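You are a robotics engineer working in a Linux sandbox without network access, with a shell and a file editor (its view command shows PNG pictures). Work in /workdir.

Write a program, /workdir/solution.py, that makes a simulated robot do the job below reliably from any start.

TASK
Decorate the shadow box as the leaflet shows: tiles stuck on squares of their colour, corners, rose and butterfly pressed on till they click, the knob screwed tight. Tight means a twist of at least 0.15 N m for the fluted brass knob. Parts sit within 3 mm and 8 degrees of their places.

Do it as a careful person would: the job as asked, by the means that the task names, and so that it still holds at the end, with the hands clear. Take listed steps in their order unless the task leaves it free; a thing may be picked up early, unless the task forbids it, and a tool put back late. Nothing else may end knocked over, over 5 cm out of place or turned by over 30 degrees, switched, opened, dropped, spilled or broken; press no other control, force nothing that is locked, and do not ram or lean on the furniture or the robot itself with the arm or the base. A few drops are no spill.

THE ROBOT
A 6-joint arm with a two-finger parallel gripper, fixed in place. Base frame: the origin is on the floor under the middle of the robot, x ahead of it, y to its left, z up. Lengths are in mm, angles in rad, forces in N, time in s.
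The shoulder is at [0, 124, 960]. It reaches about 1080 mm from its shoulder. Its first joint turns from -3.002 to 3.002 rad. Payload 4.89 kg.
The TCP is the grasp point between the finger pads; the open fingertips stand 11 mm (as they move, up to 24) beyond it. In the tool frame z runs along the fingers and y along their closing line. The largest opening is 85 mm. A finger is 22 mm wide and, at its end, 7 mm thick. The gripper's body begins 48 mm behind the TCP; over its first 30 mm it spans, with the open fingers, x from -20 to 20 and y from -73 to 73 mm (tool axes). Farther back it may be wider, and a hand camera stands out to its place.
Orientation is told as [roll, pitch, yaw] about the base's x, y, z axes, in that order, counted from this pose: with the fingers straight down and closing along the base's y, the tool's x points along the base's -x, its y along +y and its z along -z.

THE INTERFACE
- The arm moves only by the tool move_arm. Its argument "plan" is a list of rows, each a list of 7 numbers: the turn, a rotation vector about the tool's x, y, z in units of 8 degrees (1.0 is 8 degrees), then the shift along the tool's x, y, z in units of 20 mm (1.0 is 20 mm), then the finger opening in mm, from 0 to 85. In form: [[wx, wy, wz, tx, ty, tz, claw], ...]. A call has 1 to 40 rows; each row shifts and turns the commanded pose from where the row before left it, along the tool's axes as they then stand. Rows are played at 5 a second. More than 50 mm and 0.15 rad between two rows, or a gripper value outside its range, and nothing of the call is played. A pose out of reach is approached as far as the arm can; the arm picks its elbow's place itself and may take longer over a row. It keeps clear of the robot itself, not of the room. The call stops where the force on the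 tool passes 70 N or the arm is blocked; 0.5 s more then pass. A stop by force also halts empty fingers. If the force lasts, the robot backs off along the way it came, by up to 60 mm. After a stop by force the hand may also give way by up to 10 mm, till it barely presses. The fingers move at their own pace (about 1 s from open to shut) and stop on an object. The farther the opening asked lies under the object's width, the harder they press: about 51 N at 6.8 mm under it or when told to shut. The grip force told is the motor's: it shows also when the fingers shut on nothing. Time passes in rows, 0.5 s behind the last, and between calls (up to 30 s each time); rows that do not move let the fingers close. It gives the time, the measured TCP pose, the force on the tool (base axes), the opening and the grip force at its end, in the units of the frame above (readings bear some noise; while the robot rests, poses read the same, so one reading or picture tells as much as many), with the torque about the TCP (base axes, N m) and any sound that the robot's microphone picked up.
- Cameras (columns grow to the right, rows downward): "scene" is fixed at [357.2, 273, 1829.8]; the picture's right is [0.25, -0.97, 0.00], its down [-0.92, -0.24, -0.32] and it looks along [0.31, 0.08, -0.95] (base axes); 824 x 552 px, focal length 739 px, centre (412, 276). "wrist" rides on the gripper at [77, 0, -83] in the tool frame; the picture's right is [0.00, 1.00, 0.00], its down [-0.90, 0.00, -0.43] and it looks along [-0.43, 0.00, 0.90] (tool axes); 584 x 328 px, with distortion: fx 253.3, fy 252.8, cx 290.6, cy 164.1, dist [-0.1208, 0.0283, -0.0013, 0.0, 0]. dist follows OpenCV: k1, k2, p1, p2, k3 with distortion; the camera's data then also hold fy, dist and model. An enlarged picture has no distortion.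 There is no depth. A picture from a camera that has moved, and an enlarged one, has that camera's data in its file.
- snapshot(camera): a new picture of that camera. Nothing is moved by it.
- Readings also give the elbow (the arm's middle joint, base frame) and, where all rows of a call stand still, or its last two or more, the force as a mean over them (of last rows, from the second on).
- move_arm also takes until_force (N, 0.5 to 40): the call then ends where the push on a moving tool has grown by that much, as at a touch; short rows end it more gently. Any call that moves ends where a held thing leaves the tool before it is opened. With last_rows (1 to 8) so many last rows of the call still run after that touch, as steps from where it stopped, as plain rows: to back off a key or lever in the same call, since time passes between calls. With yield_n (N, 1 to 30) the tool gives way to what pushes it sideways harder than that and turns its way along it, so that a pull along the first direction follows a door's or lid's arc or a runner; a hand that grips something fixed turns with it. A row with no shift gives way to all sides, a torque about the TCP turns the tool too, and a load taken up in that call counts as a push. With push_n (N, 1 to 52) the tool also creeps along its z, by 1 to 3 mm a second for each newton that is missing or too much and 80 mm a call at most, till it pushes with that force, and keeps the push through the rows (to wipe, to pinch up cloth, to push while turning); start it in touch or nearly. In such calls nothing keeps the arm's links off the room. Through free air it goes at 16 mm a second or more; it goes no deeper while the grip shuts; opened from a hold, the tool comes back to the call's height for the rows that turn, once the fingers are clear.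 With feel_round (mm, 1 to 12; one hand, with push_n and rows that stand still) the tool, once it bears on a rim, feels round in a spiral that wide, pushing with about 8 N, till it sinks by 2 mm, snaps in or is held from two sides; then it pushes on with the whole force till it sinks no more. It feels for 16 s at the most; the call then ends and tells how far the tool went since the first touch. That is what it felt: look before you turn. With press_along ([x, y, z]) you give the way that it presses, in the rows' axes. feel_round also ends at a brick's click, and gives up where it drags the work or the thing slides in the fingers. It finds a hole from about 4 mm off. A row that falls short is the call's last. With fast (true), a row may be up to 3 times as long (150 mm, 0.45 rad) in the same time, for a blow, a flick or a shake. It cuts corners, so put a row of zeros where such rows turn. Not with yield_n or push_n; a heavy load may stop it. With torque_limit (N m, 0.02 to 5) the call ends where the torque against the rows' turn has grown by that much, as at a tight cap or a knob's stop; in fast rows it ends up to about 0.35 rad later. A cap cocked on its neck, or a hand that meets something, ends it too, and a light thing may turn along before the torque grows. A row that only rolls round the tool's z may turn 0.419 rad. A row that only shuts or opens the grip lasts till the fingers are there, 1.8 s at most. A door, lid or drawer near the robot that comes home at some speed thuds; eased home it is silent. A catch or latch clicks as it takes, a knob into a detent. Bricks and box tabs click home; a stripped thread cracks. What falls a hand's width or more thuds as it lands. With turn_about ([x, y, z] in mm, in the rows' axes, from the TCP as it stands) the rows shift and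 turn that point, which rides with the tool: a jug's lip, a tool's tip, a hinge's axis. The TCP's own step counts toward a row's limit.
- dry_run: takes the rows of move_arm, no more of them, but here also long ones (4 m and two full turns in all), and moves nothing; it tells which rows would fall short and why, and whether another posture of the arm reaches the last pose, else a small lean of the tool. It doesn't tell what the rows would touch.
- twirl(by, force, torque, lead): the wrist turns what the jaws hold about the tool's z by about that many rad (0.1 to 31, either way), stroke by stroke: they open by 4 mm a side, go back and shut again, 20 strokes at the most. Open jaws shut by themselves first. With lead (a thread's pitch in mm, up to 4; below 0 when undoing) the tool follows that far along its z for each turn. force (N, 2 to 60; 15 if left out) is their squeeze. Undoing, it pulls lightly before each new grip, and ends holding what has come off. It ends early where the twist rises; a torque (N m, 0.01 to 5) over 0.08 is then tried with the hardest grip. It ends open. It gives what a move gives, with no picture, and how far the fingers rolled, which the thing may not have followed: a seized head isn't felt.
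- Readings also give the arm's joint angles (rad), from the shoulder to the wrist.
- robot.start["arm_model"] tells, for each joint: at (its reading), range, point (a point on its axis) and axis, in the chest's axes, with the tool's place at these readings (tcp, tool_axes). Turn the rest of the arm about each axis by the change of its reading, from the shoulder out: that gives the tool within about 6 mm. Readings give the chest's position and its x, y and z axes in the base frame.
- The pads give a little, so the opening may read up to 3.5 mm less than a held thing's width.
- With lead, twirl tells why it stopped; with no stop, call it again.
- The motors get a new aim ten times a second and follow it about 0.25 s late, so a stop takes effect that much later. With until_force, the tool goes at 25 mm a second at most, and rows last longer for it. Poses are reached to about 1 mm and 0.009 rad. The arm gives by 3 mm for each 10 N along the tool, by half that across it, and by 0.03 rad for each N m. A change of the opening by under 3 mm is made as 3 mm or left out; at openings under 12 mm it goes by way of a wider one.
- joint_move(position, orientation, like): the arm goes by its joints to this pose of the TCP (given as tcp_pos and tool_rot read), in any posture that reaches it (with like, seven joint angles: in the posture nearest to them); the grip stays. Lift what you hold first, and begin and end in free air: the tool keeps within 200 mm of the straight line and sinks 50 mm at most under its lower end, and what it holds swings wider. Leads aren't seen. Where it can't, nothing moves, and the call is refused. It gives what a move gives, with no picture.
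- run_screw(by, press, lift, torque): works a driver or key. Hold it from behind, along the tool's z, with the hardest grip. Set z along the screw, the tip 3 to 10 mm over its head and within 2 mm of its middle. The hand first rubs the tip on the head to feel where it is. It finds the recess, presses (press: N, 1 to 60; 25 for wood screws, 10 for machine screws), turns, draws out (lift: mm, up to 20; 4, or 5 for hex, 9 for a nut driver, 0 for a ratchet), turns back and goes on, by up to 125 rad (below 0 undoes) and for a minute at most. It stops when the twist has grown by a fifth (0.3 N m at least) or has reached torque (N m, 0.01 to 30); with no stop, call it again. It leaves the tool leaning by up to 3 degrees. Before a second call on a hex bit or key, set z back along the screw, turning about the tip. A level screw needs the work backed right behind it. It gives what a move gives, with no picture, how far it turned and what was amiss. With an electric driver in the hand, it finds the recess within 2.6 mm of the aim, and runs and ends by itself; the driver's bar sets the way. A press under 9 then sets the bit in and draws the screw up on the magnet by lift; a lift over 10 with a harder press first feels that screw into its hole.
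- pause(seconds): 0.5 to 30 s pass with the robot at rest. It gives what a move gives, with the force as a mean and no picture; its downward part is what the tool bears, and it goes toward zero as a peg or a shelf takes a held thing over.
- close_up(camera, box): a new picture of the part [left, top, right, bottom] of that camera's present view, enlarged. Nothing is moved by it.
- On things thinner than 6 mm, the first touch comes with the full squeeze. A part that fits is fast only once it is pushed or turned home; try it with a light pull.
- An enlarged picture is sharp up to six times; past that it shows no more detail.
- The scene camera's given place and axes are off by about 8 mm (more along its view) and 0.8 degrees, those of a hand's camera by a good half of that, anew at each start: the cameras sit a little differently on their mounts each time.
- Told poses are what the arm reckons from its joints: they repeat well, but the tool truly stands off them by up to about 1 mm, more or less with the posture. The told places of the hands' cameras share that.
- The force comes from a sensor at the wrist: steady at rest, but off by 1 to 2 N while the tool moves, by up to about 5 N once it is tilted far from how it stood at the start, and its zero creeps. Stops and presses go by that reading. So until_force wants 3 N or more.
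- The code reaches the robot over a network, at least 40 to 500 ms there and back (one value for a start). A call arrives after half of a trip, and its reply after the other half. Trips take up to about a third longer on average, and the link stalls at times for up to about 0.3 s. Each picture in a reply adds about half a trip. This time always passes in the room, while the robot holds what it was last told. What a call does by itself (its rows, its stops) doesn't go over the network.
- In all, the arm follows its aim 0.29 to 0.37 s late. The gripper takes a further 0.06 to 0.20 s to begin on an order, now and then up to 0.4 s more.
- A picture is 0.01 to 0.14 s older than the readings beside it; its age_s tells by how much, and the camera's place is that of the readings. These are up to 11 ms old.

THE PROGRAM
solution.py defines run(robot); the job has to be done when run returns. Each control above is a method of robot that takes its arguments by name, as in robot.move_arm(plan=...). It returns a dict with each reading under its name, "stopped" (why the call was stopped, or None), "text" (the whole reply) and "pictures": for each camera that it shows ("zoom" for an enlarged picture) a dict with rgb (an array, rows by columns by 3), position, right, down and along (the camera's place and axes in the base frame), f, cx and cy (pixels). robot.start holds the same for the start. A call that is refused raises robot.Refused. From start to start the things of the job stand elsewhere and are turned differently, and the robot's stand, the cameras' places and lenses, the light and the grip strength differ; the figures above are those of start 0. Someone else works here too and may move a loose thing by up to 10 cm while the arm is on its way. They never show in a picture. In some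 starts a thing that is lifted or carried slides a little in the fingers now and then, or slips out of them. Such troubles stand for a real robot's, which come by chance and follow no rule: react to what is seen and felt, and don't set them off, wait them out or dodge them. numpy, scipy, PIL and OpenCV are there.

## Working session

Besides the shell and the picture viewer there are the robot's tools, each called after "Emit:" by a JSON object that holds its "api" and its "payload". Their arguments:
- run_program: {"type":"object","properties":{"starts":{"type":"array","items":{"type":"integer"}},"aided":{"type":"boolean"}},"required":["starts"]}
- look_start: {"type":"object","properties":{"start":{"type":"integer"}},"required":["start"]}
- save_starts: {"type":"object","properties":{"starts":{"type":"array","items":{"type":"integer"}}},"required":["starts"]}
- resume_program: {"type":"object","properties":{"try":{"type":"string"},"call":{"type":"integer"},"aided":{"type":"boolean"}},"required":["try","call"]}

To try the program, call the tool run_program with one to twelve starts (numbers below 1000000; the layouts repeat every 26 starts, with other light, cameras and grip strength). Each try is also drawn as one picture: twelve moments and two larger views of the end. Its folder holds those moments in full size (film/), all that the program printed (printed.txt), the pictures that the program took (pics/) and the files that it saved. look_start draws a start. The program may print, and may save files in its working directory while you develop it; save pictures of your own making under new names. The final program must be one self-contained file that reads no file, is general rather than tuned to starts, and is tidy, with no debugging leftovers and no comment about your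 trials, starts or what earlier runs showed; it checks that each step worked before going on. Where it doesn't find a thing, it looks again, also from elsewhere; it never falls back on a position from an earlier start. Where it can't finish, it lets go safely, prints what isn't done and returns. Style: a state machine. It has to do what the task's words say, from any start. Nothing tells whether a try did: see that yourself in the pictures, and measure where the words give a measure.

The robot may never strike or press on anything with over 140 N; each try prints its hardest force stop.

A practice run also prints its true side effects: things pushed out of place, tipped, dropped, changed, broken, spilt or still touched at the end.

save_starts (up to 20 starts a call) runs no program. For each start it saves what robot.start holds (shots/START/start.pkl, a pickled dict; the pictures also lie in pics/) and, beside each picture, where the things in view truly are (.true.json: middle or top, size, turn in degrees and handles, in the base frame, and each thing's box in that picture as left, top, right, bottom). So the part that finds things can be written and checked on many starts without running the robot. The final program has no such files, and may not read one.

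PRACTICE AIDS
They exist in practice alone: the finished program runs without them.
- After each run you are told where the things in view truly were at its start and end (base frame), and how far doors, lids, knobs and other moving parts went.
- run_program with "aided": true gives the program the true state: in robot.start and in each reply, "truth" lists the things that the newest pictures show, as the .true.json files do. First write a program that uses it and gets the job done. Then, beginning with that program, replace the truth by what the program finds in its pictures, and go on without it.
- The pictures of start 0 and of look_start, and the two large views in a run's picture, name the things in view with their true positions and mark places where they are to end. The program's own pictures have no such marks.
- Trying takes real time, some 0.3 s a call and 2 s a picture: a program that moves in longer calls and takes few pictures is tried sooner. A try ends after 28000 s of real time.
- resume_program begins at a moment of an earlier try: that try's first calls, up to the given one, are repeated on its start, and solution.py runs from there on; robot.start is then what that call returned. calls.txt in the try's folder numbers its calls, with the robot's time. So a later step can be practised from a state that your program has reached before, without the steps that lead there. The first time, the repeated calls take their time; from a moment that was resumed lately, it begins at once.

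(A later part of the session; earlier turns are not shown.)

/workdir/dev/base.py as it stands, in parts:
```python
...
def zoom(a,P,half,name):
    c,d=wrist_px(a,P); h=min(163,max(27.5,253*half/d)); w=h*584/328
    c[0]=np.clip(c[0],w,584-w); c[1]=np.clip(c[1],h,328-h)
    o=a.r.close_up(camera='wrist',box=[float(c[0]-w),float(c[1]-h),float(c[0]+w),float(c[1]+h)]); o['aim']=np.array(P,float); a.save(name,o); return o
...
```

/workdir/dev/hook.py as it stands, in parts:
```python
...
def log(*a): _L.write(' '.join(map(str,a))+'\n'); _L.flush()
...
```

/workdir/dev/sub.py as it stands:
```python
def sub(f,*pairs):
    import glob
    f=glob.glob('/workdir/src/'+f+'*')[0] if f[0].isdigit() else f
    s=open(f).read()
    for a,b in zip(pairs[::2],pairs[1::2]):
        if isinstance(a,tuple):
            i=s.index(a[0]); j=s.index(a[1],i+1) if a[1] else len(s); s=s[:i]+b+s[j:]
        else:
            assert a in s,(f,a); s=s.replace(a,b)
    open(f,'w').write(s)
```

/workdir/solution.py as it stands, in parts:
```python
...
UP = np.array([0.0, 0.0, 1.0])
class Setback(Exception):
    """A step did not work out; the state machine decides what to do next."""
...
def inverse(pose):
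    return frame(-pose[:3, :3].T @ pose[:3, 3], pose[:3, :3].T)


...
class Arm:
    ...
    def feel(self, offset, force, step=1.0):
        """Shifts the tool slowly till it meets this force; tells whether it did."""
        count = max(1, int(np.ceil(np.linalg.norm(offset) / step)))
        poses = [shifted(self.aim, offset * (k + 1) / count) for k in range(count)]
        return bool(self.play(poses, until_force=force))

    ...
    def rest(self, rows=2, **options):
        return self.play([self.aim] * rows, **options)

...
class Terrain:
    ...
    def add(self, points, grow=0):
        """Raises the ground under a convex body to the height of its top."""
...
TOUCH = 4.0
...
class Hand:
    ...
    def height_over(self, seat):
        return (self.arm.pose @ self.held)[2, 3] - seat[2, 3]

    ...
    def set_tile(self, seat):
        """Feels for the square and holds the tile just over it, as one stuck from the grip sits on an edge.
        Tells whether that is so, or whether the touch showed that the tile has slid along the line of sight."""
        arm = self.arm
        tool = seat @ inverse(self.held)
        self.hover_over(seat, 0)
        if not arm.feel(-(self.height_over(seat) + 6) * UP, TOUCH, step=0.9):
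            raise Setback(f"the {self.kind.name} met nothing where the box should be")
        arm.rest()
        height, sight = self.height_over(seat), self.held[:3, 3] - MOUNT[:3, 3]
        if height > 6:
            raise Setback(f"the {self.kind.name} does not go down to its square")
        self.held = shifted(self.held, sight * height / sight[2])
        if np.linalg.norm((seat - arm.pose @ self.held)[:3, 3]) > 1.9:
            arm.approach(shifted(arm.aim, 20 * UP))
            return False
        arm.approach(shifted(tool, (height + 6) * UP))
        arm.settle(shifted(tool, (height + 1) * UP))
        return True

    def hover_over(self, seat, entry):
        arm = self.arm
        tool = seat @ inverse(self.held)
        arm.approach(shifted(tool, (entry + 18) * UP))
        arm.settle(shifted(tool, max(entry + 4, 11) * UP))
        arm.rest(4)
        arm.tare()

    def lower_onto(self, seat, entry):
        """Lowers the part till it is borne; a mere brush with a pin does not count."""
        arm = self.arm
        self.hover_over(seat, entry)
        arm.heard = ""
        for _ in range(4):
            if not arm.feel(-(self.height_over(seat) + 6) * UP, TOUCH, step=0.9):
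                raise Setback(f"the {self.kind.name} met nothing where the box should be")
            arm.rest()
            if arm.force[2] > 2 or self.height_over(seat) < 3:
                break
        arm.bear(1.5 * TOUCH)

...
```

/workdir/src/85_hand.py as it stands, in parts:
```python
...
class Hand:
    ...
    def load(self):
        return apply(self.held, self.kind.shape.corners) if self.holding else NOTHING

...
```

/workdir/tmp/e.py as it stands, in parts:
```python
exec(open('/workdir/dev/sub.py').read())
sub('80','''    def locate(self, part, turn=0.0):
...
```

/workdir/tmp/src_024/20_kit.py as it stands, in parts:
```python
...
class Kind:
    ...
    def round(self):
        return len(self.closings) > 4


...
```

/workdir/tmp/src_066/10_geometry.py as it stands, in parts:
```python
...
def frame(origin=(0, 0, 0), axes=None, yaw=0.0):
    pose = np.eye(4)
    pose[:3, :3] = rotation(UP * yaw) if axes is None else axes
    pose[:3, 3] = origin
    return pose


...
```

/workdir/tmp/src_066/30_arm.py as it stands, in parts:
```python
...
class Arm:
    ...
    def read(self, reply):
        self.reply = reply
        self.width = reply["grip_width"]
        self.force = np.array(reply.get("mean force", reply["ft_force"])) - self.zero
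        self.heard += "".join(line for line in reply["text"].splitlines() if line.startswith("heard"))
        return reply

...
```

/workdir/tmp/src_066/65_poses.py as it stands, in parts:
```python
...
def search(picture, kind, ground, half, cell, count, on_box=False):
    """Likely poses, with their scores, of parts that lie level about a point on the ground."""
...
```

View /workdir/tmp/e068.png

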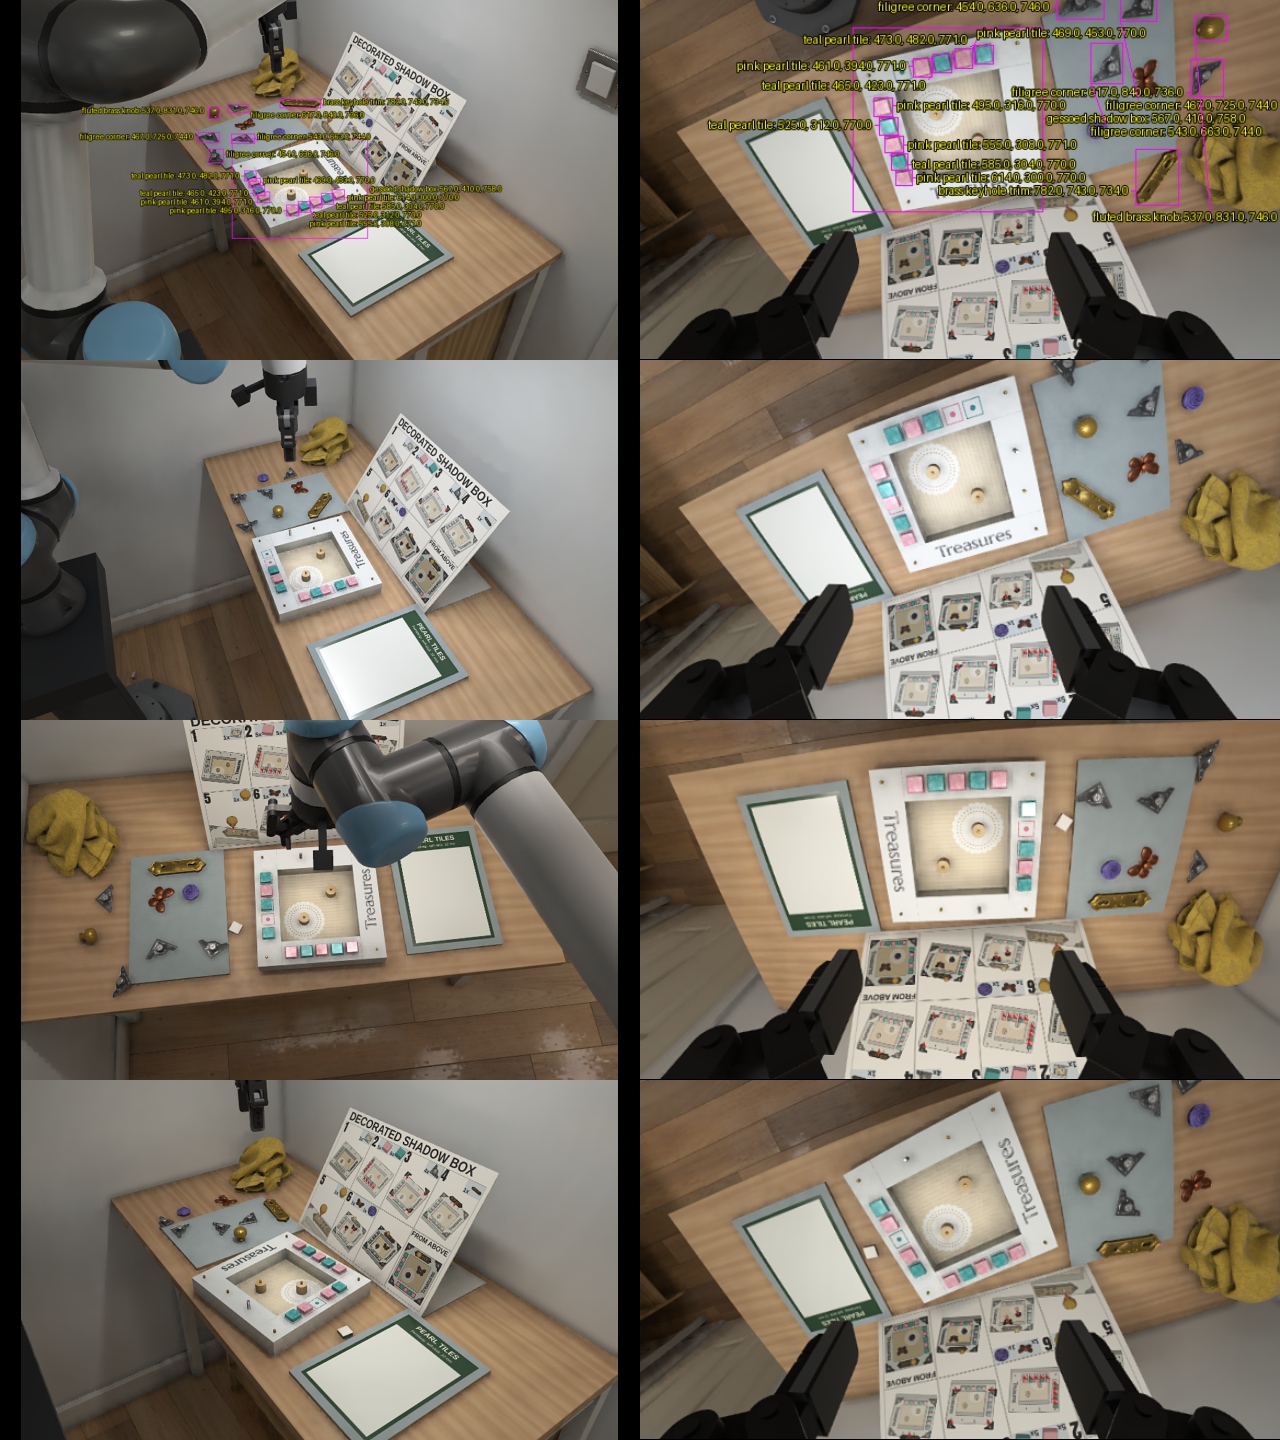

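```bash
cd /workdir && sed -n 100,102p runs/068_start338/calls.txt | cut -c1-250; ls runs/068_start338; python - <<'E'
import re,numpy as np
for s in (324,325,338,339):
    L=open(f'runs/068_start{s}/log.txt').read().split('\n')
    last=max([i for i,l in enumerate(L) if l.startswith('TAP')]+[0])
    how='A'; out=[]
    for l in L[last:]:
        if 'locate[' in l: loc=re.search(r'\[ *([-\d. ]+)\] yaw',l).group(1); kind=l.split()[2]
        if 'FASTEN #' in l: how='A'
        if 'hover' in l: how='B'
        if 'BOX_TOP' in l: pass
        if 'dab [' in l: out.append((how,kind,l.split('#')[1],loc))
    print(s); [print('  ',o) for o in out]
E
```

```text
100 177.9 s close_up
101 179.4 s move_arm
102 181.8 s move_arm
calls.txt
film
film.png
log.txt
pics
printed.txt
solution.py
324
   ('A', 'teal', '928', '460.3 365.3 764.6')
   ('B', 'pink', '980', '463.8 394.7 765.1')
   ('A', 'teal', '1033', '466.4 424.4 764.5')
   ('B', 'pink', '1087', '470.6 454.  764.7')
   ('A', 'teal', '1148', '474.3 484.6 764.5')
   ('A', 'pink', '1237', '497.2 316.7 764.6')
   ('B', 'teal', '1286', '527.5 313.4 764.8')
   ('A', 'pink', '1387', '556.9 309.7 764.7')
   ('B', 'teal', '1440', '586.8 306.1 764.4')
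   ('B', 'pink', '1493', '616.3 302.2 764.5')
325
   ('A', 'teal', '1558', '547.5 -135.4  765.7')
   ('B', 'pink', '1663', '549.1 -104.9  765.6')
   ('B', 'teal', '1769', '550.2 -74.8 765.9')
   ('A', 'pink', '1835', '551.9 -43.1 765.9')
   ('A', 'teal', '1925', '552.8 -15.4 765.5')
   ('B', 'pink', '1984', '588.2 -178.4  765.9')
   ('B', 'teal', '2149', '652.3 -323.3  738.1')
   ('A', 'teal', '2217', '678.2 -182.8  765.7')
   ('B', 'pink', '2270', '707.7 -184.   765.4')
338
   ('A', 'pink', '91', '612.8  11.2 739.2')
   ('B', 'teal', '144', '609.8  67.6 738.7')
   ('A', 'pink', '286', '777.8 155.6 738.7')
   ('B', 'teal', '346', '788.4  68.4 739. ')
   ('B', 'teal', '406', '672.9  83.3 738.7')
   ('A', 'teal', '482', '677.6 169.2 738.5')
   ('A', 'pink', '570', '663.5 -88.8 729.9')
   ('A', 'pink', '639', '787.  112.7 739.2')
   ('B', 'pink', '744', '808.9 -14.  738.9')
   ('B', 'teal', '822', '651.   55.1 739.1')
339
   ('A', 'pink', '81', '516.7 -232.9  737.7')
   ('B', 'teal', '143', '667.8 -242.9  738.5')
   ('B', 'pink', '267', '745.1 -423.7  737.6')
   ('B', 'teal', '328', '745.7 -316.9  738.7')
   ('A', 'teal', '400', '652.5 -403.   738.7')
   ('B', 'pink', '491', '549.2 -294.1  738.6')
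   ('B', 'teal', '585', '606.4 -267.1  738.3')
   ('B', 'pink', '659', '727.9 -372.8  738.3')
   ('B', 'pink', '719', '498.  -340.8  735.8')
   ('A', 'teal', '785', '823.1 -290.9  729.6')
```

```bash
cd /workdir && ls runs/068_start338/pics | head -8; python - <<'E'
import json,glob,re,numpy as np
for s,ns in ((338,[91,144,286,346,406,482,570,639,744,822]),(339,[81,143,267,328,400,491,585,659,719,785])):
    fs=sorted(glob.glob(f'runs/068_start{s}/pics/*.json')); print(s,len(fs))
    for n in ns:
        c=[f for f in fs if 'true' not in f and abs(int(re.search(r'pics/(\d+)',f).group(1))-(n+2))<1]
        for f in c[:1]:
            d=json.load(open(f)); p=np.array(d['position']); a=np.array(d['along']); 
            im=[k for k in d]
            r,dn=np.array(d['right']),np.array(d['down'])
            from PIL import Image
            w,h=Image.open(f.replace('.json','.png')).size
            v=a+r*(w/2-d['cx'])/d['f']+dn*(h/2-d['cy'])/d['f']
            print(' ',n,(p+v*(770-p[2])/v[2]).round())
E
```

```text
000_scene.json
000_scene.png
000_wrist.json
000_wrist.png
001_scene.json
001_scene.png
004_zoom.json
004_zoom.png
338 111
  639 [644. 443. 770.]
339 116
  719 [ 482. -341.  770.]
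  785 [ 544. -218.  770.]
```

```bash
cd /workdir && python - <<'E'
import json,glob,re,numpy as np
from PIL import Image
for s in (338,339):
    fs=sorted(f for f in glob.glob(f'runs/068_start{s}/pics/*zoom.json') if 'true' not in f); out=[]
    for f in fs:
        d=json.load(open(f)); p=np.array(d['position']); a=np.array(d['along']); r,dn=np.array(d['right']),np.array(d['down'])
        w,h=Image.open(f.replace('.json','.png')).size
        v=a+r*(w/2-d['cx'])/d['f']+dn*(h/2-d['cy'])/d['f']; q=(p+v*(770-p[2])/v[2]).round()
        t=(641,450) if s==338 else (624,-136)
        if np.linalg.norm(q[:2]-t)<14: out.append((f.split('/')[-1][:3],q[:2].tolist()))
    print(s,out)
    print([l.split()[0] for l in open(f'runs/068_start{s}/calls.txt') if 'close_up' in l][-40:])
    print([f.split('/')[-1][:3] for f in fs][-40:])
E
```

```text
338 [('409', [633.0, 446.0]), ('641', [644.0, 443.0]), ('696', [651.0, 458.0]), ('697', [646.0, 443.0])]
['516', '517', '571', '572', '574', '576', '579', '586', '587', '588', '640', '641', '643', '645', '648', '659', '660', '661', '745', '746', '748', '750', '753', '769', '771', '774', '781', '782', '783', '823', '824', '829', '830', '831', '832', '840', '849', '850', '851', '852']
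['568', '569', '625', '626', '628', '630', '633', '640', '641', '642', '696', '697', '699', '701', '704', '715', '716', '717', '804', '805', '807', '809', '812', '828', '830', '833', '841', '842', '843', '883', '884', '890', '891', '892', '893', '901', '910', '911', '912', '913']
339 [('393', [626.0, -136.0]), ('449', [626.0, -139.0]), ('475', [613.0, -136.0]), ('579', [634.0, -134.0]), ('854', [624.0, -141.0]), ('875', [624.0, -141.0])]
['527', '586', '587', '589', '591', '594', '601', '602', '603', '660', '661', '663', '665', '668', '677', '678', '679', '720', '721', '723', '725', '729', '731', '733', '735', '739', '746', '747', '748', '786', '787', '792', '793', '794', '795', '803', '812', '813', '814', '815']
['579', '640', '641', '643', '645', '648', '656', '657', '658', '716', '717', '719', '721', '725', '734', '735', '736', '778', '779', '781', '783', '787', '789', '791', '794', '798', '805', '806', '807', '846', '847', '852', '853', '854', '855', '863', '873', '874', '875', '876']
```

```bash
cd /workdir && python - <<'E'
exec(open('dev/sub.py').read())
sub('85','''        """Feels for the square and holds the tile just over it, as one stuck from the grip sits on an edge.
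        Tells whether that is so, or whether the touch showed that the tile has slid along the line of sight."""
        arm = self.arm
        tool = seat @ inverse(self.held)
        self.hover_over(seat, 0)
        if not arm.feel(-(self.height_over(seat) + 6) * UP, TOUCH, step=0.9):
            raise Setback(f"the {self.kind.name} met nothing where the box should be")
        arm.rest()
''','''        """Feels for the square and holds the tile just over it, so that it will lie flat before its glue takes.

        Gives False, with the tile lifted, if the touch shows that it has slid along the line of sight.
        """
        arm = self.arm
        tool = seat @ inverse(self.held)
        self.hover_over(seat, 0)
        self.touch_down(seat)
''','''            if not arm.feel(-(self.height_over(seat) + 6) * UP, TOUCH, step=0.9):
                raise Setback(f"the {self.kind.name} met nothing where the box should be")
            arm.rest()
''','''            self.touch_down(seat)
''','''    def lower_onto(self, seat, entry):
''','''    def touch_down(self, seat):
        if not self.arm.feel(-(self.height_over(seat) + 6) * UP, TOUCH, step=0.9):
            raise Setback(f"the {self.kind.name} met nothing where the box should be")
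        self.arm.rest()

    def lower_onto(self, seat, entry):
''')
E
cat src/*.py > solution.py; python -m py_compile solution.py; python - <<'E'
import ast,re
s=open('/workdir/solution.py').read(); t=ast.parse(s)
names=set()
for n in ast.walk(t):
    if isinstance(n,(ast.FunctionDef,ast.ClassDef)): names.add(n.name)
    if isinstance(n,ast.Name) and isinstance(n.ctx,ast.Store): names.add(n.id)
    if isinstance(n,ast.Attribute) and isinstance(n.ctx,ast.Store): names.add(n.attr)
    if isinstance(n,ast.alias): names.add((n.asname or n.name).split('.')[0])
    if isinstance(n,ast.arg): names.add(n.arg)
print('once:',[n for n in names if len(re.findall(r'\b'+n+r'\b',s))==1])
print(len(s.split('\n')),max(map(len,s.split('\n'))))
print([l.strip() for l in s.split('\n') if re.search(r'open\(|truth|pickle|trial|debug|practi|start \d',l)])
E
sed -n 1,32p solution.py; grep -n '#' solution.py | grep -v -- '-----' | cut -c1-150
```

```text
once: ['review', 'recover', 'leave', 'choose', 'pick', 'rescrew', 'check', 'make_way', 'fasten']
2026 126
[]
from dataclasses import dataclass, replace
from enum import Enum, auto
from functools import lru_cache
from itertools import product

import cv2
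import numpy as np
from scipy import ndimage
from scipy.optimize import least_squares
from scipy.spatial import cKDTree
from scipy.spatial.transform import Rotation

UP = np.array([0.0, 0.0, 1.0])


class Setback(Exception):
    """A step did not work out; the state machine decides what to do next."""


# ---------------------------------------------------------------- geometry

def unit(v):
    v = np.asarray(v, float)
    return v / np.maximum(np.linalg.norm(v, axis=-1, keepdims=True), 1e-12)


def wrap(angle, period=2 * np.pi):
    return (angle + period / 2) % period - period / 2


def heading(angle):
    return np.array([np.cos(angle), np.sin(angle), 0.0])
156:    width: float       # between the pads
157:    waist: float       # the height at which the pads take it
158:    floor: float       # the height that the fingertips stay above
159:    closings: tuple    # the directions, in degrees, along which the fingers may close
160:    symmetry: int = 1  # how many ways round it may sit
162:    underside: Shape = None  # given for a kind that lies on its face
193:    entry: float = 0.0      # how high over its seat the part meets its pin or the stud
194:    pin: tuple = (0, 0, 0)  # where a brass pin stands, seen from the seat
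257:GIVE = np.array([0.12, 0.12, 0.3])  # mm for each newton
712:ANYHOW = np.diag([8, 8, 6, 0.3, 0.3, 0.3])  # the freedom of a part that may lie in any way
909:TABLE = np.array([[-190, -500], [335, 580]])  # in the frame of the boards; walls may stand just past the far corner
1043:LINK_ROOM = (54, 54, 54, 56, 62, 68, 68, 70, 74)  # kept free round each point of Kinematics.links
1281:PLAIN = 0.04   # a part with less relief than this shows its underside
1282:LIKELY = 0.42  # the least score of a sighting that is worth a closer look
1283:FADING = 0.27  # what an earlier sighting's score loses with each new look at its spot
1289:    # Roll, lean outward and sideways, and place across the picture of each view of the dots.
1506:DABBING = (1.3, 2.5)  # enough for a tile's glue to take, too little to strain it
1527:        self.held = None  # the part's pose in the tool's frame
1746:PATIENCE = 180  # states gone through for one place before giving up
1747:SURE = 2.0  # the score of a part that the robot itself has just put somewhere
1748:PARKINGS = ((0, 200), (0.6, 200), (-0.1, 400), (-0.7, 200))  # the hand's bearing and height, from the shoulder
```

```bash
cd /workdir && python - <<'E'
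s=open('src/10_geometry.py').read()
open('src/10_geometry.py','w').write('''"""Decorates the shadow box in the leaflet's order: tiles, corners, trim, knob, rose and butterfly.

The hand camera finds the box and each part; every part is fastened by touch and then looked at again.
Lengths are in mm, forces in N and angles in rad; a pose is a 4 x 4 matrix in the base frame.
"""

'''+s)
E
cat src/*.py > solution.py; python -m py_compile solution.py; cp -r src tmp/src_069; md5sum solution.py
```

```text
c447861064264038310705ed35fb43b7  solution.py
```

Emit:
{"api": "run_program", "payload": {"starts": [2011,2012,2013,2014,2015,2016,2017,2018,2019,2020,2021,2023]}}

```text
start 2011: the program ran to its end; ended at 2215 s after 1113 calls; force stops 0; side effects: none; picture: runs/069_start2011/film.png
truly, at the start (base frame, mm): gessoed shadow box middle [510.0, 459.0, 758.0], turned -86.0 degrees; teal pearl tile middle [584.0, 254.0, 743.0], turned 15.0 degrees; pink pearl tile middle [502.0, 249.0, 743.0], turned -174.0 degrees; teal pearl tile middle [706.0, 161.0, 734.0], turned 76.0 degrees; pink pearl tile middle [531.0, 153.0, 743.0], turned 47.0 degrees; teal pearl tile middle [578.0, 82.0, 743.0], turned 44.0 degrees; pink pearl tile middle [447.0, 207.0, 743.0], turned -171.0 degrees; teal pearl tile middle [401.0, 242.0, 742.0], turned -1.0 degrees; pink pearl tile middle [410.0, 111.0, 743.0], turned -56.0 degrees; teal pearl tile middle [606.0, 171.0, 743.0], turned 75.0 degrees; pink pearl tile middle [650.0, 88.0, 743.0], turned -114.0 degrees; filigree corner middle [595.0, 681.0, 744.0], turned -55.0 degrees; filigree corner middle [439.0, 727.0, 744.0], turned 0.0 degrees; filigree corner middle [430.0, 869.0, 736.0], turned 152.0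 degrees; filigree corner middle [510.0, 731.0, 744.0], turned -171.0 degrees; brass keyhole trim middle [723.0, 753.0, 739.0], turned 3.0 degrees
truly, at the end (base frame, mm): gessoed shadow box middle [463.0, 410.0, 758.0], turned -86.0 degrees; teal pearl tile middle [515.0, 517.0, 770.0], turned 5.0 degrees; pink pearl tile middle [486.0, 514.0, 770.0], turned -175.0 degrees; teal pearl tile middle [358.0, 432.0, 770.0], turned -176.0 degrees; pink pearl tile middle [427.0, 510.0, 770.0], turned 4.0 degrees; teal pearl tile middle [397.0, 508.0, 770.0], turned 94.0 degrees; pink pearl tile middle [365.0, 342.0, 770.0], turned -86.0 degrees; teal pearl tile middle [362.0, 373.0, 770.0], turned 4.0 degrees; pink pearl tile middle [360.0, 402.0, 770.0], turned 5.0 degrees; teal pearl tile middle [455.0, 512.0, 770.0], turned 94.0 degrees; pink pearl tile middle [356.0, 462.0, 770.0], turned -86.0 degrees; filigree corner middle [354.0, 504.0, 772.0], turned -85.0 degrees; filigree corner middle [369.0, 300.0, 772.0], turned 3.0 degrees; filigree corner middle [573.0, 316.0, 772.0], turned 93.0 degrees; filigree corner middle [558.0, 519.0, 772.0], turned -175.0 degrees; brass keyhole trim middle [566.0, 418.0, 770.0], turned -86.0 degrees
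AIM: the arm did not get there (stopped in row 5: the held thing left the tool; the commanded pose is now the measured one)
The box is decorated.

start 2012: the program ran to its end; ended at 1905 s after 1077 calls; force stops 0; side effects: none; picture: runs/069_start2012/film.png
truly, at the start (base frame, mm): gessoed shadow box middle [553.0, 401.0, 758.0], turned 102.0 degrees; teal pearl tile middle [455.0, 114.0, 740.0], turned -18.0 degrees; pink pearl tile middle [586.0, 215.0, 742.0], turned -69.0 degrees; teal pearl tile middle [582.0, 10.0, 740.0], turned -85.0 degrees; pink pearl tile middle [652.0, 1.0, 734.0], turned -49.0 degrees; teal pearl tile middle [685.0, 128.0, 743.0], turned 91.0 degrees; pink pearl tile middle [516.0, 10.0, 741.0], turned 35.0 degrees; teal pearl tile middle [636.0, 171.0, 743.0], turned -127.0 degrees; pink pearl tile middle [727.0, 163.0, 743.0], turned 73.0 degrees; teal pearl tile middle [731.0, 12.0, 740.0], turned -175.0 degrees; pink pearl tile middle [557.0, 116.0, 743.0], turned -156.0 degrees; filigree corner middle [469.0, 755.0, 744.0], turned 117.0 degrees; filigree corner middle [461.0, 655.0, 744.0], turned 98.0 degrees; filigree corner middle [539.0, 743.0, 744.0], turned 91.0 degrees; filigree corner middle [540.0, 638.0, 744.0], turned 128.0 degrees; brass keyhole trim middle [784.0, 719.0, 738.0], turned 170.0 degrees
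truly, at the end (base frame, mm): gessoed shadow box middle [553.0, 402.0, 758.0], turned 101.0 degrees; teal pearl tile middle [647.0, 452.0, 770.0], turned 101.0 degrees; pink pearl tile middle [543.0, 296.0, 770.0], turned -79.0 degrees; teal pearl tile middle [514.0, 289.0, 770.0], turned 11.0 degrees; pink pearl tile middle [654.0, 423.0, 770.0], turned 11.0 degrees; teal pearl tile middle [573.0, 301.0, 770.0], turned 101.0 degrees; pink pearl tile middle [642.0, 481.0, 770.0], turned -169.0 degrees; teal pearl tile middle [632.0, 313.0, 770.0], turned -79.0 degrees; pink pearl tile middle [666.0, 364.0, 770.0], turned 12.0 degrees; teal pearl tile middle [659.0, 392.0, 770.0], turned 11.0 degrees; pink pearl tile middle [602.0, 307.0, 770.0], turned -168.0 degrees; filigree corner middle [673.0, 322.0, 772.0], turned 100.0 degrees; filigree corner middle [473.0, 282.0, 772.0], turned 11.0 degrees; filigree corner middle [632.0, 522.0, 772.0], turned -169.0 degrees; filigree corner middle [433.0, 482.0, 772.0], turned -77.0 degrees; brass keyhole trim middle [452.0, 381.0, 770.0], turned 101.0 degrees
PICK: the teal tile is not where it was
The box is decorated.

start 2013: the program ran to its end; ended at 2031 s after 1134 calls; force stops 0; side effects: none; picture: runs/069_start2013/film.png
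truly, at the start (base frame, mm): gessoed shadow box middle [558.0, 451.0, 758.0], turned -95.0 degrees; teal pearl tile middle [607.0, 275.0, 740.0], turned -63.0 degrees; pink pearl tile middle [562.0, 212.0, 743.0], turned 119.0 degrees; teal pearl tile middle [591.0, 123.0, 743.0], turned 147.0 degrees; pink pearl tile middle [687.0, 83.0, 743.0], turned -129.0 degrees; teal pearl tile middle [490.0, 101.0, 743.0], turned 169.0 degrees; pink pearl tile middle [745.0, 128.0, 739.0], turned -65.0 degrees; teal pearl tile middle [686.0, 224.0, 743.0], turned 170.0 degrees; pink pearl tile middle [509.0, 275.0, 740.0], turned -51.0 degrees; teal pearl tile middle [531.0, 53.0, 734.0], turned -175.0 degrees; pink pearl tile middle [508.0, 156.0, 743.0], turned -40.0 degrees; filigree corner middle [447.0, 861.0, 736.0], turned -115.0 degrees; filigree corner middle [436.0, 763.0, 742.0], turned -172.0 degrees; filigree corner middle [554.0, 876.0, 736.0], turned 180.0 degrees; filigree corner middle [434.0, 687.0, 740.0], turned 108.0 degrees; brass keyhole trim middle [718.0, 779.0, 742.0], turned -97.0 degrees
truly, at the end (base frame, mm): gessoed shadow box middle [558.0, 450.0, 758.0], turned -95.0 degrees; teal pearl tile middle [454.0, 429.0, 770.0], turned 85.0 degrees; pink pearl tile middle [451.0, 399.0, 770.0], turned 85.0 degrees; teal pearl tile middle [627.0, 548.0, 770.0], turned 175.0 degrees; pink pearl tile middle [597.0, 551.0, 770.0], turned -94.0 degrees; teal pearl tile middle [567.0, 553.0, 770.0], turned 175.0 degrees; pink pearl tile middle [537.0, 555.0, 770.0], turned -94.0 degrees; teal pearl tile middle [459.0, 489.0, 770.0], turned 176.0 degrees; pink pearl tile middle [461.0, 519.0, 770.0], turned 85.0 degrees; teal pearl tile middle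 [506.0, 558.0, 770.0], turned -4.0 degrees; pink pearl tile middle [455.0, 458.0, 770.0], turned 86.0 degrees; filigree corner middle [652.0, 341.0, 772.0], turned 86.0 degrees; filigree corner middle [465.0, 560.0, 772.0], turned -94.0 degrees; filigree corner middle [668.0, 544.0, 772.0], turned 176.0 degrees; filigree corner middle [449.0, 357.0, 772.0], turned -5.0 degrees; brass keyhole trim middle [661.0, 442.0, 770.0], turned -95.0 degrees
The box is decorated.

start 2014: the program ran to its end; ended at 2277 s after 1250 calls; force stops 0; side effects: none; picture: runs/069_start2014/film.png
truly, at the start (base frame, mm): gessoed shadow box middle [570.0, 409.0, 758.0], turned -7.0 degrees; teal pearl tile middle [611.0, 230.0, 739.0], turned -140.0 degrees; pink pearl tile middle [698.0, 232.0, 739.0], turned 12.0 degrees; teal pearl tile middle [653.0, 23.0, 743.0], turned 14.0 degrees; pink pearl tile middle [728.0, 64.0, 743.0], turned -18.0 degrees; teal pearl tile middle [611.0, 51.0, 743.0], turned 94.0 degrees; pink pearl tile middle [604.0, 118.0, 743.0], turned -117.0 degrees; teal pearl tile middle [464.0, 178.0, 743.0], turned -119.0 degrees; pink pearl tile middle [678.0, 162.0, 743.0], turned -69.0 degrees; teal pearl tile middle [705.0, 13.0, 740.0], turned -103.0 degrees; pink pearl tile middle [495.0, 34.0, 743.0], turned 162.0 degrees; filigree corner middle [618.0, 840.0, 736.0], turned -3.0 degrees; filigree corner middle [467.0, 725.0, 744.0], turned 170.0 degrees; filigree corner middle [454.0, 636.0, 746.0], turned -50.0 degrees; filigree corner middle [543.0, 663.0, 744.0], turned 180.0 degrees; brass keyhole trim middle [783.0, 743.0, 734.0], turned 141.0 degrees
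truly, at the end (base frame, mm): gessoed shadow box middle [569.0, 409.0, 758.0], turned -7.0 degrees; teal pearl tile middle [527.0, 311.0, 770.0], turned -97.0 degrees; pink pearl tile middle [464.0, 392.0, 770.0], turned -97.0 degrees; teal pearl tile middle [466.0, 422.0, 770.0], turned 83.0 degrees; pink pearl tile middle [470.0, 451.0, 771.0], turned -7.0 degrees; teal pearl tile middle [473.0, 482.0, 770.0], turned 174.0 degrees; pink pearl tile middle [558.0, 307.0, 770.0], turned -97.0 degrees; teal pearl tile middle [587.0, 304.0, 770.0], turned -97.0 degrees; pink pearl tile middle [617.0, 301.0, 770.0], turned -97.0 degrees; teal pearl tile middle [459.0, 362.0, 771.0], turned 83.0 degrees; pink pearl tile middle [498.0, 315.0, 771.0], turned 173.0 degrees; filigree corner middle [456.0, 320.0, 772.0], turned -7.0 degrees; filigree corner middle [658.0, 296.0, 772.0], turned 83.0 degrees; filigree corner middle [480.0, 523.0, 772.0], turned -96.0 degrees; filigree corner middle [683.0, 498.0, 772.0], turned 173.0 degrees; brass keyhole trim middle [581.0, 511.0, 770.0], turned -7.0 degrees
PICK: the pink tile is not where it was
The box is decorated.

start 2015: the program ran to its end; ended at 1881 s after 1064 calls; force stops 0; side effects: none; picture: runs/069_start2015/film.png
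truly, at the start (base frame, mm): gessoed shadow box middle [657.0, -82.0, 758.0], turned -2.0 degrees; teal pearl tile middle [720.0, -288.0, 743.0], turned -116.0 degrees; pink pearl tile middle [661.0, -323.0, 743.0], turned 152.0 degrees; teal pearl tile middle [821.0, -486.0, 740.0], turned -61.0 degrees; pink pearl tile middle [599.0, -444.0, 743.0], turned 5.0 degrees; teal pearl tile middle [808.0, -397.0, 743.0], turned 59.0 degrees; pink pearl tile middle [836.0, -353.0, 740.0], turned -71.0 degrees; teal pearl tile middle [792.0, -312.0, 743.0], turned -154.0 degrees; pink pearl tile middle [538.0, -414.0, 738.0], turned 170.0 degrees; teal pearl tile middle [716.0, -403.0, 743.0], turned 53.0 degrees; pink pearl tile middle [604.0, -383.0, 743.0], turned -30.0 degrees; filigree corner middle [552.0, 271.0, 746.0], turned -2.0 degrees; filigree corner middle [729.0, 324.0, 736.0], turned 96.0 degrees; filigree corner middle [627.0, 245.0, 744.0], turned 161.0 degrees; filigree corner middle [542.0, 146.0, 742.0], turned 26.0 degrees; brass keyhole trim middle [758.0, 130.0, 742.0], turned 40.0 degrees
truly, at the end (base frame, mm): gessoed shadow box middle [658.0, -82.0, 758.0], turned -2.0 degrees; teal pearl tile middle [684.0, -185.0, 770.0], turned -92.0 degrees; pink pearl tile middle [714.0, -186.0, 770.0], turned 178.0 degrees; teal pearl tile middle [558.0, -18.0, 770.0], turned -92.0 degrees; pink pearl tile middle [557.0, -48.0, 770.0], turned 88.0 degrees; teal pearl tile middle [555.0, -78.0, 770.0], turned -2.0 degrees; pink pearl tile middle [554.0, -108.0, 770.0], turned -92.0 degrees; teal pearl tile middle [552.0, -138.0, 770.0], turned 178.0 degrees; pink pearl tile middle [654.0, -184.0, 770.0], turned 178.0 degrees; teal pearl tile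 middle [624.0, -183.0, 770.0], turned 88.0 degrees; pink pearl tile middle [594.0, -183.0, 770.0], turned -2.0 degrees; filigree corner middle [552.0, -180.0, 772.0], turned -3.0 degrees; filigree corner middle [756.0, -187.0, 772.0], turned 87.0 degrees; filigree corner middle [763.0, 17.0, 772.0], turned 178.0 degrees; filigree corner middle [559.0, 24.0, 772.0], turned -92.0 degrees; brass keyhole trim middle [661.0, 21.0, 770.0], turned -2.0 degrees
The box is decorated.

start 2016: the program ran to its end; ended at 1786 s after 1027 calls; force stops 0; side effects: none; picture: runs/069_start2016/film.png
truly, at the start (base frame, mm): gessoed shadow box middle [510.0, 391.0, 758.0], turned -92.0 degrees; teal pearl tile middle [404.0, 135.0, 743.0], turned 13.0 degrees; pink pearl tile middle [652.0, 193.0, 743.0], turned -68.0 degrees; teal pearl tile middle [591.0, 73.0, 743.0], turned -32.0 degrees; pink pearl tile middle [526.0, 4.0, 734.0], turned 27.0 degrees; teal pearl tile middle [698.0, 122.0, 734.0], turned 7.0 degrees; pink pearl tile middle [415.0, 45.0, 743.0], turned 33.0 degrees; teal pearl tile middle [552.0, 206.0, 743.0], turned 62.0 degrees; pink pearl tile middle [472.0, 216.0, 743.0], turned 168.0 degrees; teal pearl tile middle [537.0, 48.0, 743.0], turned 9.0 degrees; pink pearl tile middle [675.0, 80.0, 743.0], turned 6.0 degrees; filigree corner middle [439.0, 735.0, 744.0], turned -90.0 degrees; filigree corner middle [439.0, 677.0, 744.0], turned 0.0 degrees; filigree corner middle [550.0, 829.0, 736.0], turned -76.0 degrees; filigree corner middle [476.0, 613.0, 744.0], turned 173.0 degrees; brass keyhole trim middle [606.0, 726.0, 742.0], turned 164.0 degrees
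truly, at the end (base frame, mm): gessoed shadow box middle [529.0, 440.0, 758.0], turned -92.0 degrees; teal pearl tile middle [428.0, 475.0, 770.0], turned -2.0 degrees; pink pearl tile middle [424.0, 384.0, 770.0], turned -92.0 degrees; teal pearl tile middle [533.0, 544.0, 770.0], turned -2.0 degrees; pink pearl tile middle [503.0, 544.0, 770.0], turned 88.0 degrees; teal pearl tile middle [425.0, 414.0, 770.0], turned 88.0 degrees; pink pearl tile middle [563.0, 543.0, 770.0], turned 88.0 degrees; teal pearl tile middle [593.0, 542.0, 770.0], turned 88.0 degrees; pink pearl tile middle [426.0, 444.0, 770.0], turned -92.0 degrees; teal pearl tile middle [472.0, 546.0, 771.0], turned 88.0 degrees; pink pearl tile middle [428.0, 504.0, 770.0], turned 88.0 degrees; filigree corner middle [424.0, 342.0, 772.0], turned -3.0 degrees; filigree corner middle [628.0, 335.0, 772.0], turned 89.0 degrees; filigree corner middle [431.0, 546.0, 772.0], turned -90.0 degrees; filigree corner middle [635.0, 539.0, 772.0], turned 178.0 degrees; brass keyhole trim middle [632.0, 437.0, 770.0], turned -91.0 degrees
The box is decorated.

start 2017: the program ran to its end; ended at 2235 s after 1244 calls; force stops 0; side effects: none; picture: runs/069_start2017/film.png
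truly, at the start (base frame, mm): gessoed shadow box middle [574.0, 468.0, 758.0], turned -93.0 degrees; teal pearl tile middle [461.0, 265.0, 743.0], turned 52.0 degrees; pink pearl tile middle [608.0, 217.0, 743.0], turned 97.0 degrees; teal pearl tile middle [537.0, 131.0, 743.0], turned 148.0 degrees; pink pearl tile middle [708.0, 139.0, 743.0], turned 87.0 degrees; teal pearl tile middle [467.0, 108.0, 743.0], turned 22.0 degrees; pink pearl tile middle [590.0, 105.0, 743.0], turned 31.0 degrees; teal pearl tile middle [684.0, 276.0, 740.0], turned 116.0 degrees; pink pearl tile middle [628.0, 268.0, 742.0], turned -11.0 degrees; teal pearl tile middle [510.0, 182.0, 743.0], turned 99.0 degrees; pink pearl tile middle [638.0, 72.0, 743.0], turned 159.0 degrees; filigree corner middle [462.0, 794.0, 744.0], turned 101.0 degrees; filigree corner middle [510.0, 676.0, 744.0], turned -147.0 degrees; filigree corner middle [603.0, 789.0, 744.0], turned -57.0 degrees; filigree corner middle [627.0, 887.0, 736.0], turned 23.0 degrees; brass keyhole trim middle [711.0, 736.0, 742.0], turned -32.0 degrees
truly, at the end (base frame, mm): gessoed shadow box middle [548.0, 486.0, 758.0], turned -93.0 degrees; teal pearl tile middle [615.0, 586.0, 770.0], turned -4.0 degrees; pink pearl tile middle [443.0, 434.0, 770.0], turned 86.0 degrees; teal pearl tile middle [447.0, 523.0, 770.0], turned -94.0 degrees; pink pearl tile middle [525.0, 592.0, 771.0], turned 87.0 degrees; teal pearl tile middle [443.0, 463.0, 770.0], turned 86.0 degrees; pink pearl tile middle [446.0, 493.0, 770.0], turned -3.0 degrees; teal pearl tile middle [494.0, 594.0, 770.0], turned -3.0 degrees; pink pearl tile middle [585.0, 588.0, 770.0], turned -3.0 degrees; teal pearl tile middle [554.0, 590.0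, 770.0], turned 87.0 degrees; pink pearl tile middle [448.0, 553.0, 770.0], turned -93.0 degrees; filigree corner middle [644.0, 378.0, 772.0], turned 87.0 degrees; filigree corner middle [656.0, 582.0, 772.0], turned 178.0 degrees; filigree corner middle [453.0, 595.0, 772.0], turned -91.0 degrees; filigree corner middle [440.0, 391.0, 772.0], turned -3.0 degrees; brass keyhole trim middle [651.0, 481.0, 770.0], turned -93.0 degrees
LOCATE: no keyhole trim lies where one seemed to
The box is decorated.

start 2018: the program ran to its end; ended at 1452 s after 842 calls; force stops 0; side effects: none; picture: runs/069_start2018/film.png
truly, at the start (base frame, mm): gessoed shadow box middle [562.0, 362.0, 758.0], turned -86.0 degrees; teal pearl tile middle [507.0, 173.0, 742.0], turned 57.0 degrees; pink pearl tile middle [624.0, 185.0, 734.0], turned 102.0 degrees; teal pearl tile middle [684.0, 74.0, 743.0], turned -40.0 degrees; pink pearl tile middle [706.0, -25.0, 743.0], turned 87.0 degrees; teal pearl tile middle [737.0, 26.0, 740.0], turned 100.0 degrees; pink pearl tile middle [490.0, 54.0, 743.0], turned -95.0 degrees; teal pearl tile middle [443.0, 56.0, 740.0], turned -152.0 degrees; pink pearl tile middle [441.0, 139.0, 739.0], turned 54.0 degrees; teal pearl tile middle [637.0, -39.0, 739.0], turned 150.0 degrees; pink pearl tile middle [564.0, -46.0, 734.0], turned 61.0 degrees; filigree corner middle [428.0, 739.0, 737.0], turned 87.0 degrees; filigree corner middle [469.0, 664.0, 744.0], turned -141.0 degrees; filigree corner middle [623.0, 782.0, 736.0], turned 59.0 degrees; filigree corner middle [643.0, 557.0, 744.0], turned -97.0 degrees; brass keyhole trim middle [799.0, 672.0, 734.0], turned 43.0 degrees
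truly, at the end (base frame, mm): gessoed shadow box middle [562.0, 362.0, 758.0], turned -86.0 degrees; teal pearl tile middle [508.0, 175.0, 741.0], turned -65.0 degrees; pink pearl tile middle [459.0, 356.0, 770.0], turned -176.0 degrees; teal pearl tile middle [556.0, 465.0, 770.0], turned 4.0 degrees; pink pearl tile middle [463.0, 296.0, 770.0], turned 93.0 degrees; teal pearl tile middle [457.0, 385.0, 770.0], turned -176.0 degrees; pink pearl tile middle [585.0, 467.0, 770.0], turned -86.0 degrees; teal pearl tile middle [495.0, 461.0, 770.0], turned -177.0 degrees; pink pearl tile middle [455.0, 415.0, 771.0], turned 4.0 degrees; teal pearl tile middle [615.0, 469.0, 771.0], turned 94.0 degrees; pink pearl tile middle [526.0, 463.0, 770.0], turned 94.0 degrees; filigree corner middle [428.0, 739.0, 737.0], turned 87.0 degrees; filigree corner middle [469.0, 664.0, 744.0], turned -141.0 degrees; filigree corner middle [623.0, 782.0, 736.0], turned 59.0 degrees; filigree corner middle [643.0, 557.0, 744.0], turned -97.0 degrees; brass keyhole trim middle [799.0, 672.0, 734.0], turned 43.0 degrees
PICK: the fingers did not get the teal tile
PICK: the fingers met something on the way to the pink tile
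PICK: the fingers met something on the way to the pink tile
No teal tile is to be found.
Not done: teal tile, corner, corner, corner, corner, keyhole trim, knob, rose, butterfly.

start 2019: the program ran to its end; ended at 1825 s after 1138 calls; force stops 0; side effects: none; picture: runs/069_start2019/film.png
truly, at the start (base frame, mm): gessoed shadow box middle [545.0, -325.0, 758.0], turned -136.0 degrees; teal pearl tile middle [480.0, -502.0, 734.0], turned -54.0 degrees; pink pearl tile middle [262.0, -440.0, 741.0], turned -76.0 degrees; teal pearl tile middle [425.0, -620.0, 743.0], turned 151.0 degrees; pink pearl tile middle [335.0, -604.0, 743.0], turned 148.0 degrees; teal pearl tile middle [276.0, -566.0, 743.0], turned 139.0 degrees; pink pearl tile middle [287.0, -482.0, 743.0], turned 171.0 degrees; teal pearl tile middle [409.0, -480.0, 743.0], turned -112.0 degrees; pink pearl tile middle [362.0, -450.0, 743.0], turned 152.0 degrees; teal pearl tile middle [223.0, -503.0, 743.0], turned 180.0 degrees; pink pearl tile middle [419.0, -675.0, 743.0], turned 14.0 degrees; filigree corner middle [696.0, -22.0, 744.0], turned 122.0 degrees; filigree corner middle [807.0, 3.0, 736.0], turned -155.0 degrees; filigree corner middle [889.0, -75.0, 736.0], turned 139.0 degrees; filigree corner middle [749.0, -90.0, 744.0], turned -14.0 degrees; brass keyhole trim middle [855.0, -258.0, 741.0], turned 144.0 degrees
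truly, at the end (base frame, mm): gessoed shadow box middle [545.0, -324.0, 758.0], turned -135.0 degrees; teal pearl tile middle [452.0, -271.0, 770.0], turned 45.0 degrees; pink pearl tile middle [515.0, -209.0, 771.0], turned 45.0 degrees; teal pearl tile middle [577.0, -209.0, 770.0], turned 135.0 degrees; pink pearl tile middle [597.0, -230.0, 770.0], turned 134.0 degrees; teal pearl tile middle [620.0, -251.0, 770.0], turned 135.0 degrees; pink pearl tile middle [474.0, -251.0, 770.0], turned 135.0 degrees; teal pearl tile middle [495.0, -229.0, 771.0], turned -136.0 degrees; pink pearl tile middle [640.0, -272.0, 770.0], turned 135.0 degrees; teal pearl tile middle [661.0, -294.0, 770.0], turned -135.0 degrees; pink pearl tile middle [431.0, -294.0, 771.0], turned -46.0 degrees; filigree corner middle [544.0, -468.0, 772.0], turned 44.0 degrees; filigree corner middle [546.0, -180.0, 772.0], turned -135.0 degrees; filigree corner middle [689.0, -325.0, 772.0], turned 137.0 degrees; filigree corner middle [401.0, -323.0, 772.0], turned -46.0 degrees; brass keyhole trim middle [617.0, -397.0, 770.0], turned -134.0 degrees
The box is decorated.

start 2020: the program ran to its end; ended at 2022 s after 1037 calls; force stops 0; side effects: none; picture: runs/069_start2020/film.png
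truly, at the start (base frame, mm): gessoed shadow box middle [564.0, 405.0, 758.0], turned -89.0 degrees; teal pearl tile middle [437.0, 90.0, 738.0], turned -173.0 degrees; pink pearl tile middle [438.0, 206.0, 739.0], turned 30.0 degrees; teal pearl tile middle [653.0, 73.0, 743.0], turned -140.0 degrees; pink pearl tile middle [717.0, 104.0, 743.0], turned -65.0 degrees; teal pearl tile middle [627.0, 14.0, 740.0], turned -55.0 degrees; pink pearl tile middle [668.0, 141.0, 743.0], turned -50.0 degrees; teal pearl tile middle [614.0, 224.0, 741.0], turned 169.0 degrees; pink pearl tile middle [577.0, 164.0, 743.0], turned 55.0 degrees; teal pearl tile middle [490.0, 82.0, 743.0], turned 173.0 degrees; pink pearl tile middle [532.0, 124.0, 743.0], turned -81.0 degrees; filigree corner middle [444.0, 662.0, 744.0], turned 88.0 degrees; filigree corner middle [631.0, 648.0, 744.0], turned 129.0 degrees; filigree corner middle [488.0, 816.0, 736.0], turned -156.0 degrees; filigree corner middle [574.0, 766.0, 744.0], turned -98.0 degrees; brass keyhole trim middle [745.0, 682.0, 740.0], turned -5.0 degrees
truly, at the end (base frame, mm): gessoed shadow box middle [563.0, 405.0, 758.0], turned -88.0 degrees; teal pearl tile middle [458.0, 433.0, 770.0], turned -88.0 degrees; pink pearl tile middle [459.0, 462.0, 770.0], turned 1.0 degrees; teal pearl tile middle [621.0, 510.0, 770.0], turned -88.0 degrees; pink pearl tile middle [462.0, 342.0, 770.0], turned 2.0 degrees; teal pearl tile middle [501.0, 507.0, 770.0], turned 2.0 degrees; pink pearl tile middle [460.0, 402.0, 770.0], turned 1.0 degrees; teal pearl tile middle [560.0, 509.0, 770.0], turned 92.0 degrees; pink pearl tile middle [591.0, 509.0, 770.0], turned 91.0 degrees; teal pearl tile middle [462.0, 373.0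, 770.0], turned -179.0 degrees; pink pearl tile middle [531.0, 507.0, 770.0], turned -89.0 degrees; filigree corner middle [668.0, 306.0, 772.0], turned 91.0 degrees; filigree corner middle [464.0, 300.0, 772.0], turned 1.0 degrees; filigree corner middle [662.0, 510.0, 772.0], turned -179.0 degrees; filigree corner middle [459.0, 504.0, 772.0], turned -87.0 degrees; brass keyhole trim middle [666.0, 408.0, 770.0], turned -89.0 degrees
AIM: the teal tile has slid in the fingers
The box is decorated.

start 2021: the program ran to its end; ended at 2055 s after 1056 calls; force stops 0; side effects: none; picture: runs/069_start2021/film.png
truly, at the start (base frame, mm): gessoed shadow box middle [515.0, 382.0, 758.0], turned -9.0 degrees; teal pearl tile middle [641.0, 195.0, 743.0], turned -86.0 degrees; pink pearl tile middle [384.0, 158.0, 734.0], turned 178.0 degrees; teal pearl tile middle [665.0, 58.0, 743.0], turned -101.0 degrees; pink pearl tile middle [424.0, 105.0, 743.0], turned 142.0 degrees; teal pearl tile middle [700.0, 140.0, 734.0], turned 124.0 degrees; pink pearl tile middle [538.0, 137.0, 743.0], turned -168.0 degrees; teal pearl tile middle [549.0, 200.0, 743.0], turned -60.0 degrees; pink pearl tile middle [467.0, 208.0, 743.0], turned 9.0 degrees; teal pearl tile middle [647.0, 127.0, 743.0], turned -27.0 degrees; pink pearl tile middle [548.0, 37.0, 743.0], turned 101.0 degrees; filigree corner middle [419.0, 718.0, 744.0], turned 60.0 degrees; filigree corner middle [395.0, 615.0, 744.0], turned 169.0 degrees; filigree corner middle [572.0, 738.0, 744.0], turned -40.0 degrees; filigree corner middle [487.0, 834.0, 736.0], turned 50.0 degrees; brass keyhole trim middle [645.0, 680.0, 742.0], turned -90.0 degrees
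truly, at the end (base frame, mm): gessoed shadow box middle [514.0, 382.0, 758.0], turned -9.0 degrees; teal pearl tile middle [468.0, 285.0, 770.0], turned -99.0 degrees; pink pearl tile middle [498.0, 280.0, 770.0], turned 171.0 degrees; teal pearl tile middle [412.0, 399.0, 770.0], turned -9.0 degrees; pink pearl tile middle [408.0, 369.0, 770.0], turned 170.0 degrees; teal pearl tile middle [403.0, 339.0, 771.0], turned 171.0 degrees; pink pearl tile middle [558.0, 271.0, 770.0], turned 171.0 degrees; teal pearl tile middle [528.0, 276.0, 770.0], turned -100.0 degrees; pink pearl tile middle [417.0, 429.0, 770.0], turned 80.0 degrees; teal pearl tile middle [422.0, 458.0, 770.0], turned 81.0 degrees; pink pearl tile middle [439.0, 290.0, 770.0], turned 81.0 degrees; filigree corner middle [599.0, 265.0, 772.0], turned 81.0 degrees; filigree corner middle [632.0, 466.0, 772.0], turned 171.0 degrees; filigree corner middle [430.0, 499.0, 772.0], turned -100.0 degrees; filigree corner middle [397.0, 298.0, 772.0], turned -9.0 degrees; brass keyhole trim middle [531.0, 484.0, 770.0], turned -9.0 degrees
PICK: the teal tile is not where it was
The box is decorated.

start 2023: the program ran to its end; ended at 2260 s after 1237 calls; force stops 0; side effects: none; picture: runs/069_start2023/film.png
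truly, at the start (base frame, mm): gessoed shadow box middle [619.0, 154.0, 758.0], turned -85.0 degrees; teal pearl tile middle [491.0, -198.0, 739.0], turned 170.0 degrees; pink pearl tile middle [611.0, -50.0, 743.0], turned -80.0 degrees; teal pearl tile middle [556.0, -199.0, 743.0], turned -68.0 degrees; pink pearl tile middle [735.0, -108.0, 743.0], turned -98.0 degrees; teal pearl tile middle [788.0, -167.0, 740.0], turned -59.0 degrees; pink pearl tile middle [746.0, -228.0, 743.0], turned 39.0 degrees; teal pearl tile middle [492.0, -85.0, 740.0], turned -56.0 degrees; pink pearl tile middle [680.0, -22.0, 739.0], turned -92.0 degrees; teal pearl tile middle [625.0, -238.0, 740.0], turned 139.0 degrees; pink pearl tile middle [549.0, -249.0, 734.0], turned -16.0 degrees; filigree corner middle [480.0, 447.0, 740.0], turned 106.0 degrees; filigree corner middle [582.0, 578.0, 736.0], turned 145.0 degrees; filigree corner middle [675.0, 528.0, 745.0], turned -138.0 degrees; filigree corner middle [589.0, 416.0, 744.0], turned -57.0 degrees; brass keyhole trim middle [847.0, 479.0, 734.0], turned 14.0 degrees
truly, at the end (base frame, mm): gessoed shadow box middle [618.0, 154.0, 758.0], turned -85.0 degrees; teal pearl tile middle [549.0, 251.0, 770.0], turned -175.0 degrees; pink pearl tile middle [639.0, 259.0, 770.0], turned -85.0 degrees; teal pearl tile middle [513.0, 176.0, 770.0], turned 5.0 degrees; pink pearl tile middle [579.0, 254.0, 770.0], turned -85.0 degrees; teal pearl tile middle [609.0, 256.0, 770.0], turned -85.0 degrees; pink pearl tile middle [516.0, 146.0, 771.0], turned 5.0 degrees; teal pearl tile middle [518.0, 115.0, 770.0], turned -86.0 degrees; pink pearl tile middle [510.0, 206.0, 770.0], turned 95.0 degrees; teal pearl tile middle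 [668.0, 262.0, 770.0], turned -175.0 degrees; pink pearl tile middle [520.0, 85.0, 770.0], turned 5.0 degrees; filigree corner middle [525.0, 44.0, 772.0], turned 5.0 degrees; filigree corner middle [728.0, 61.0, 772.0], turned 95.0 degrees; filigree corner middle [711.0, 264.0, 772.0], turned -174.0 degrees; filigree corner middle [508.0, 247.0, 772.0], turned -84.0 degrees; brass keyhole trim middle [721.0, 163.0, 770.0], turned -85.0 degrees
The box is decorated.
```

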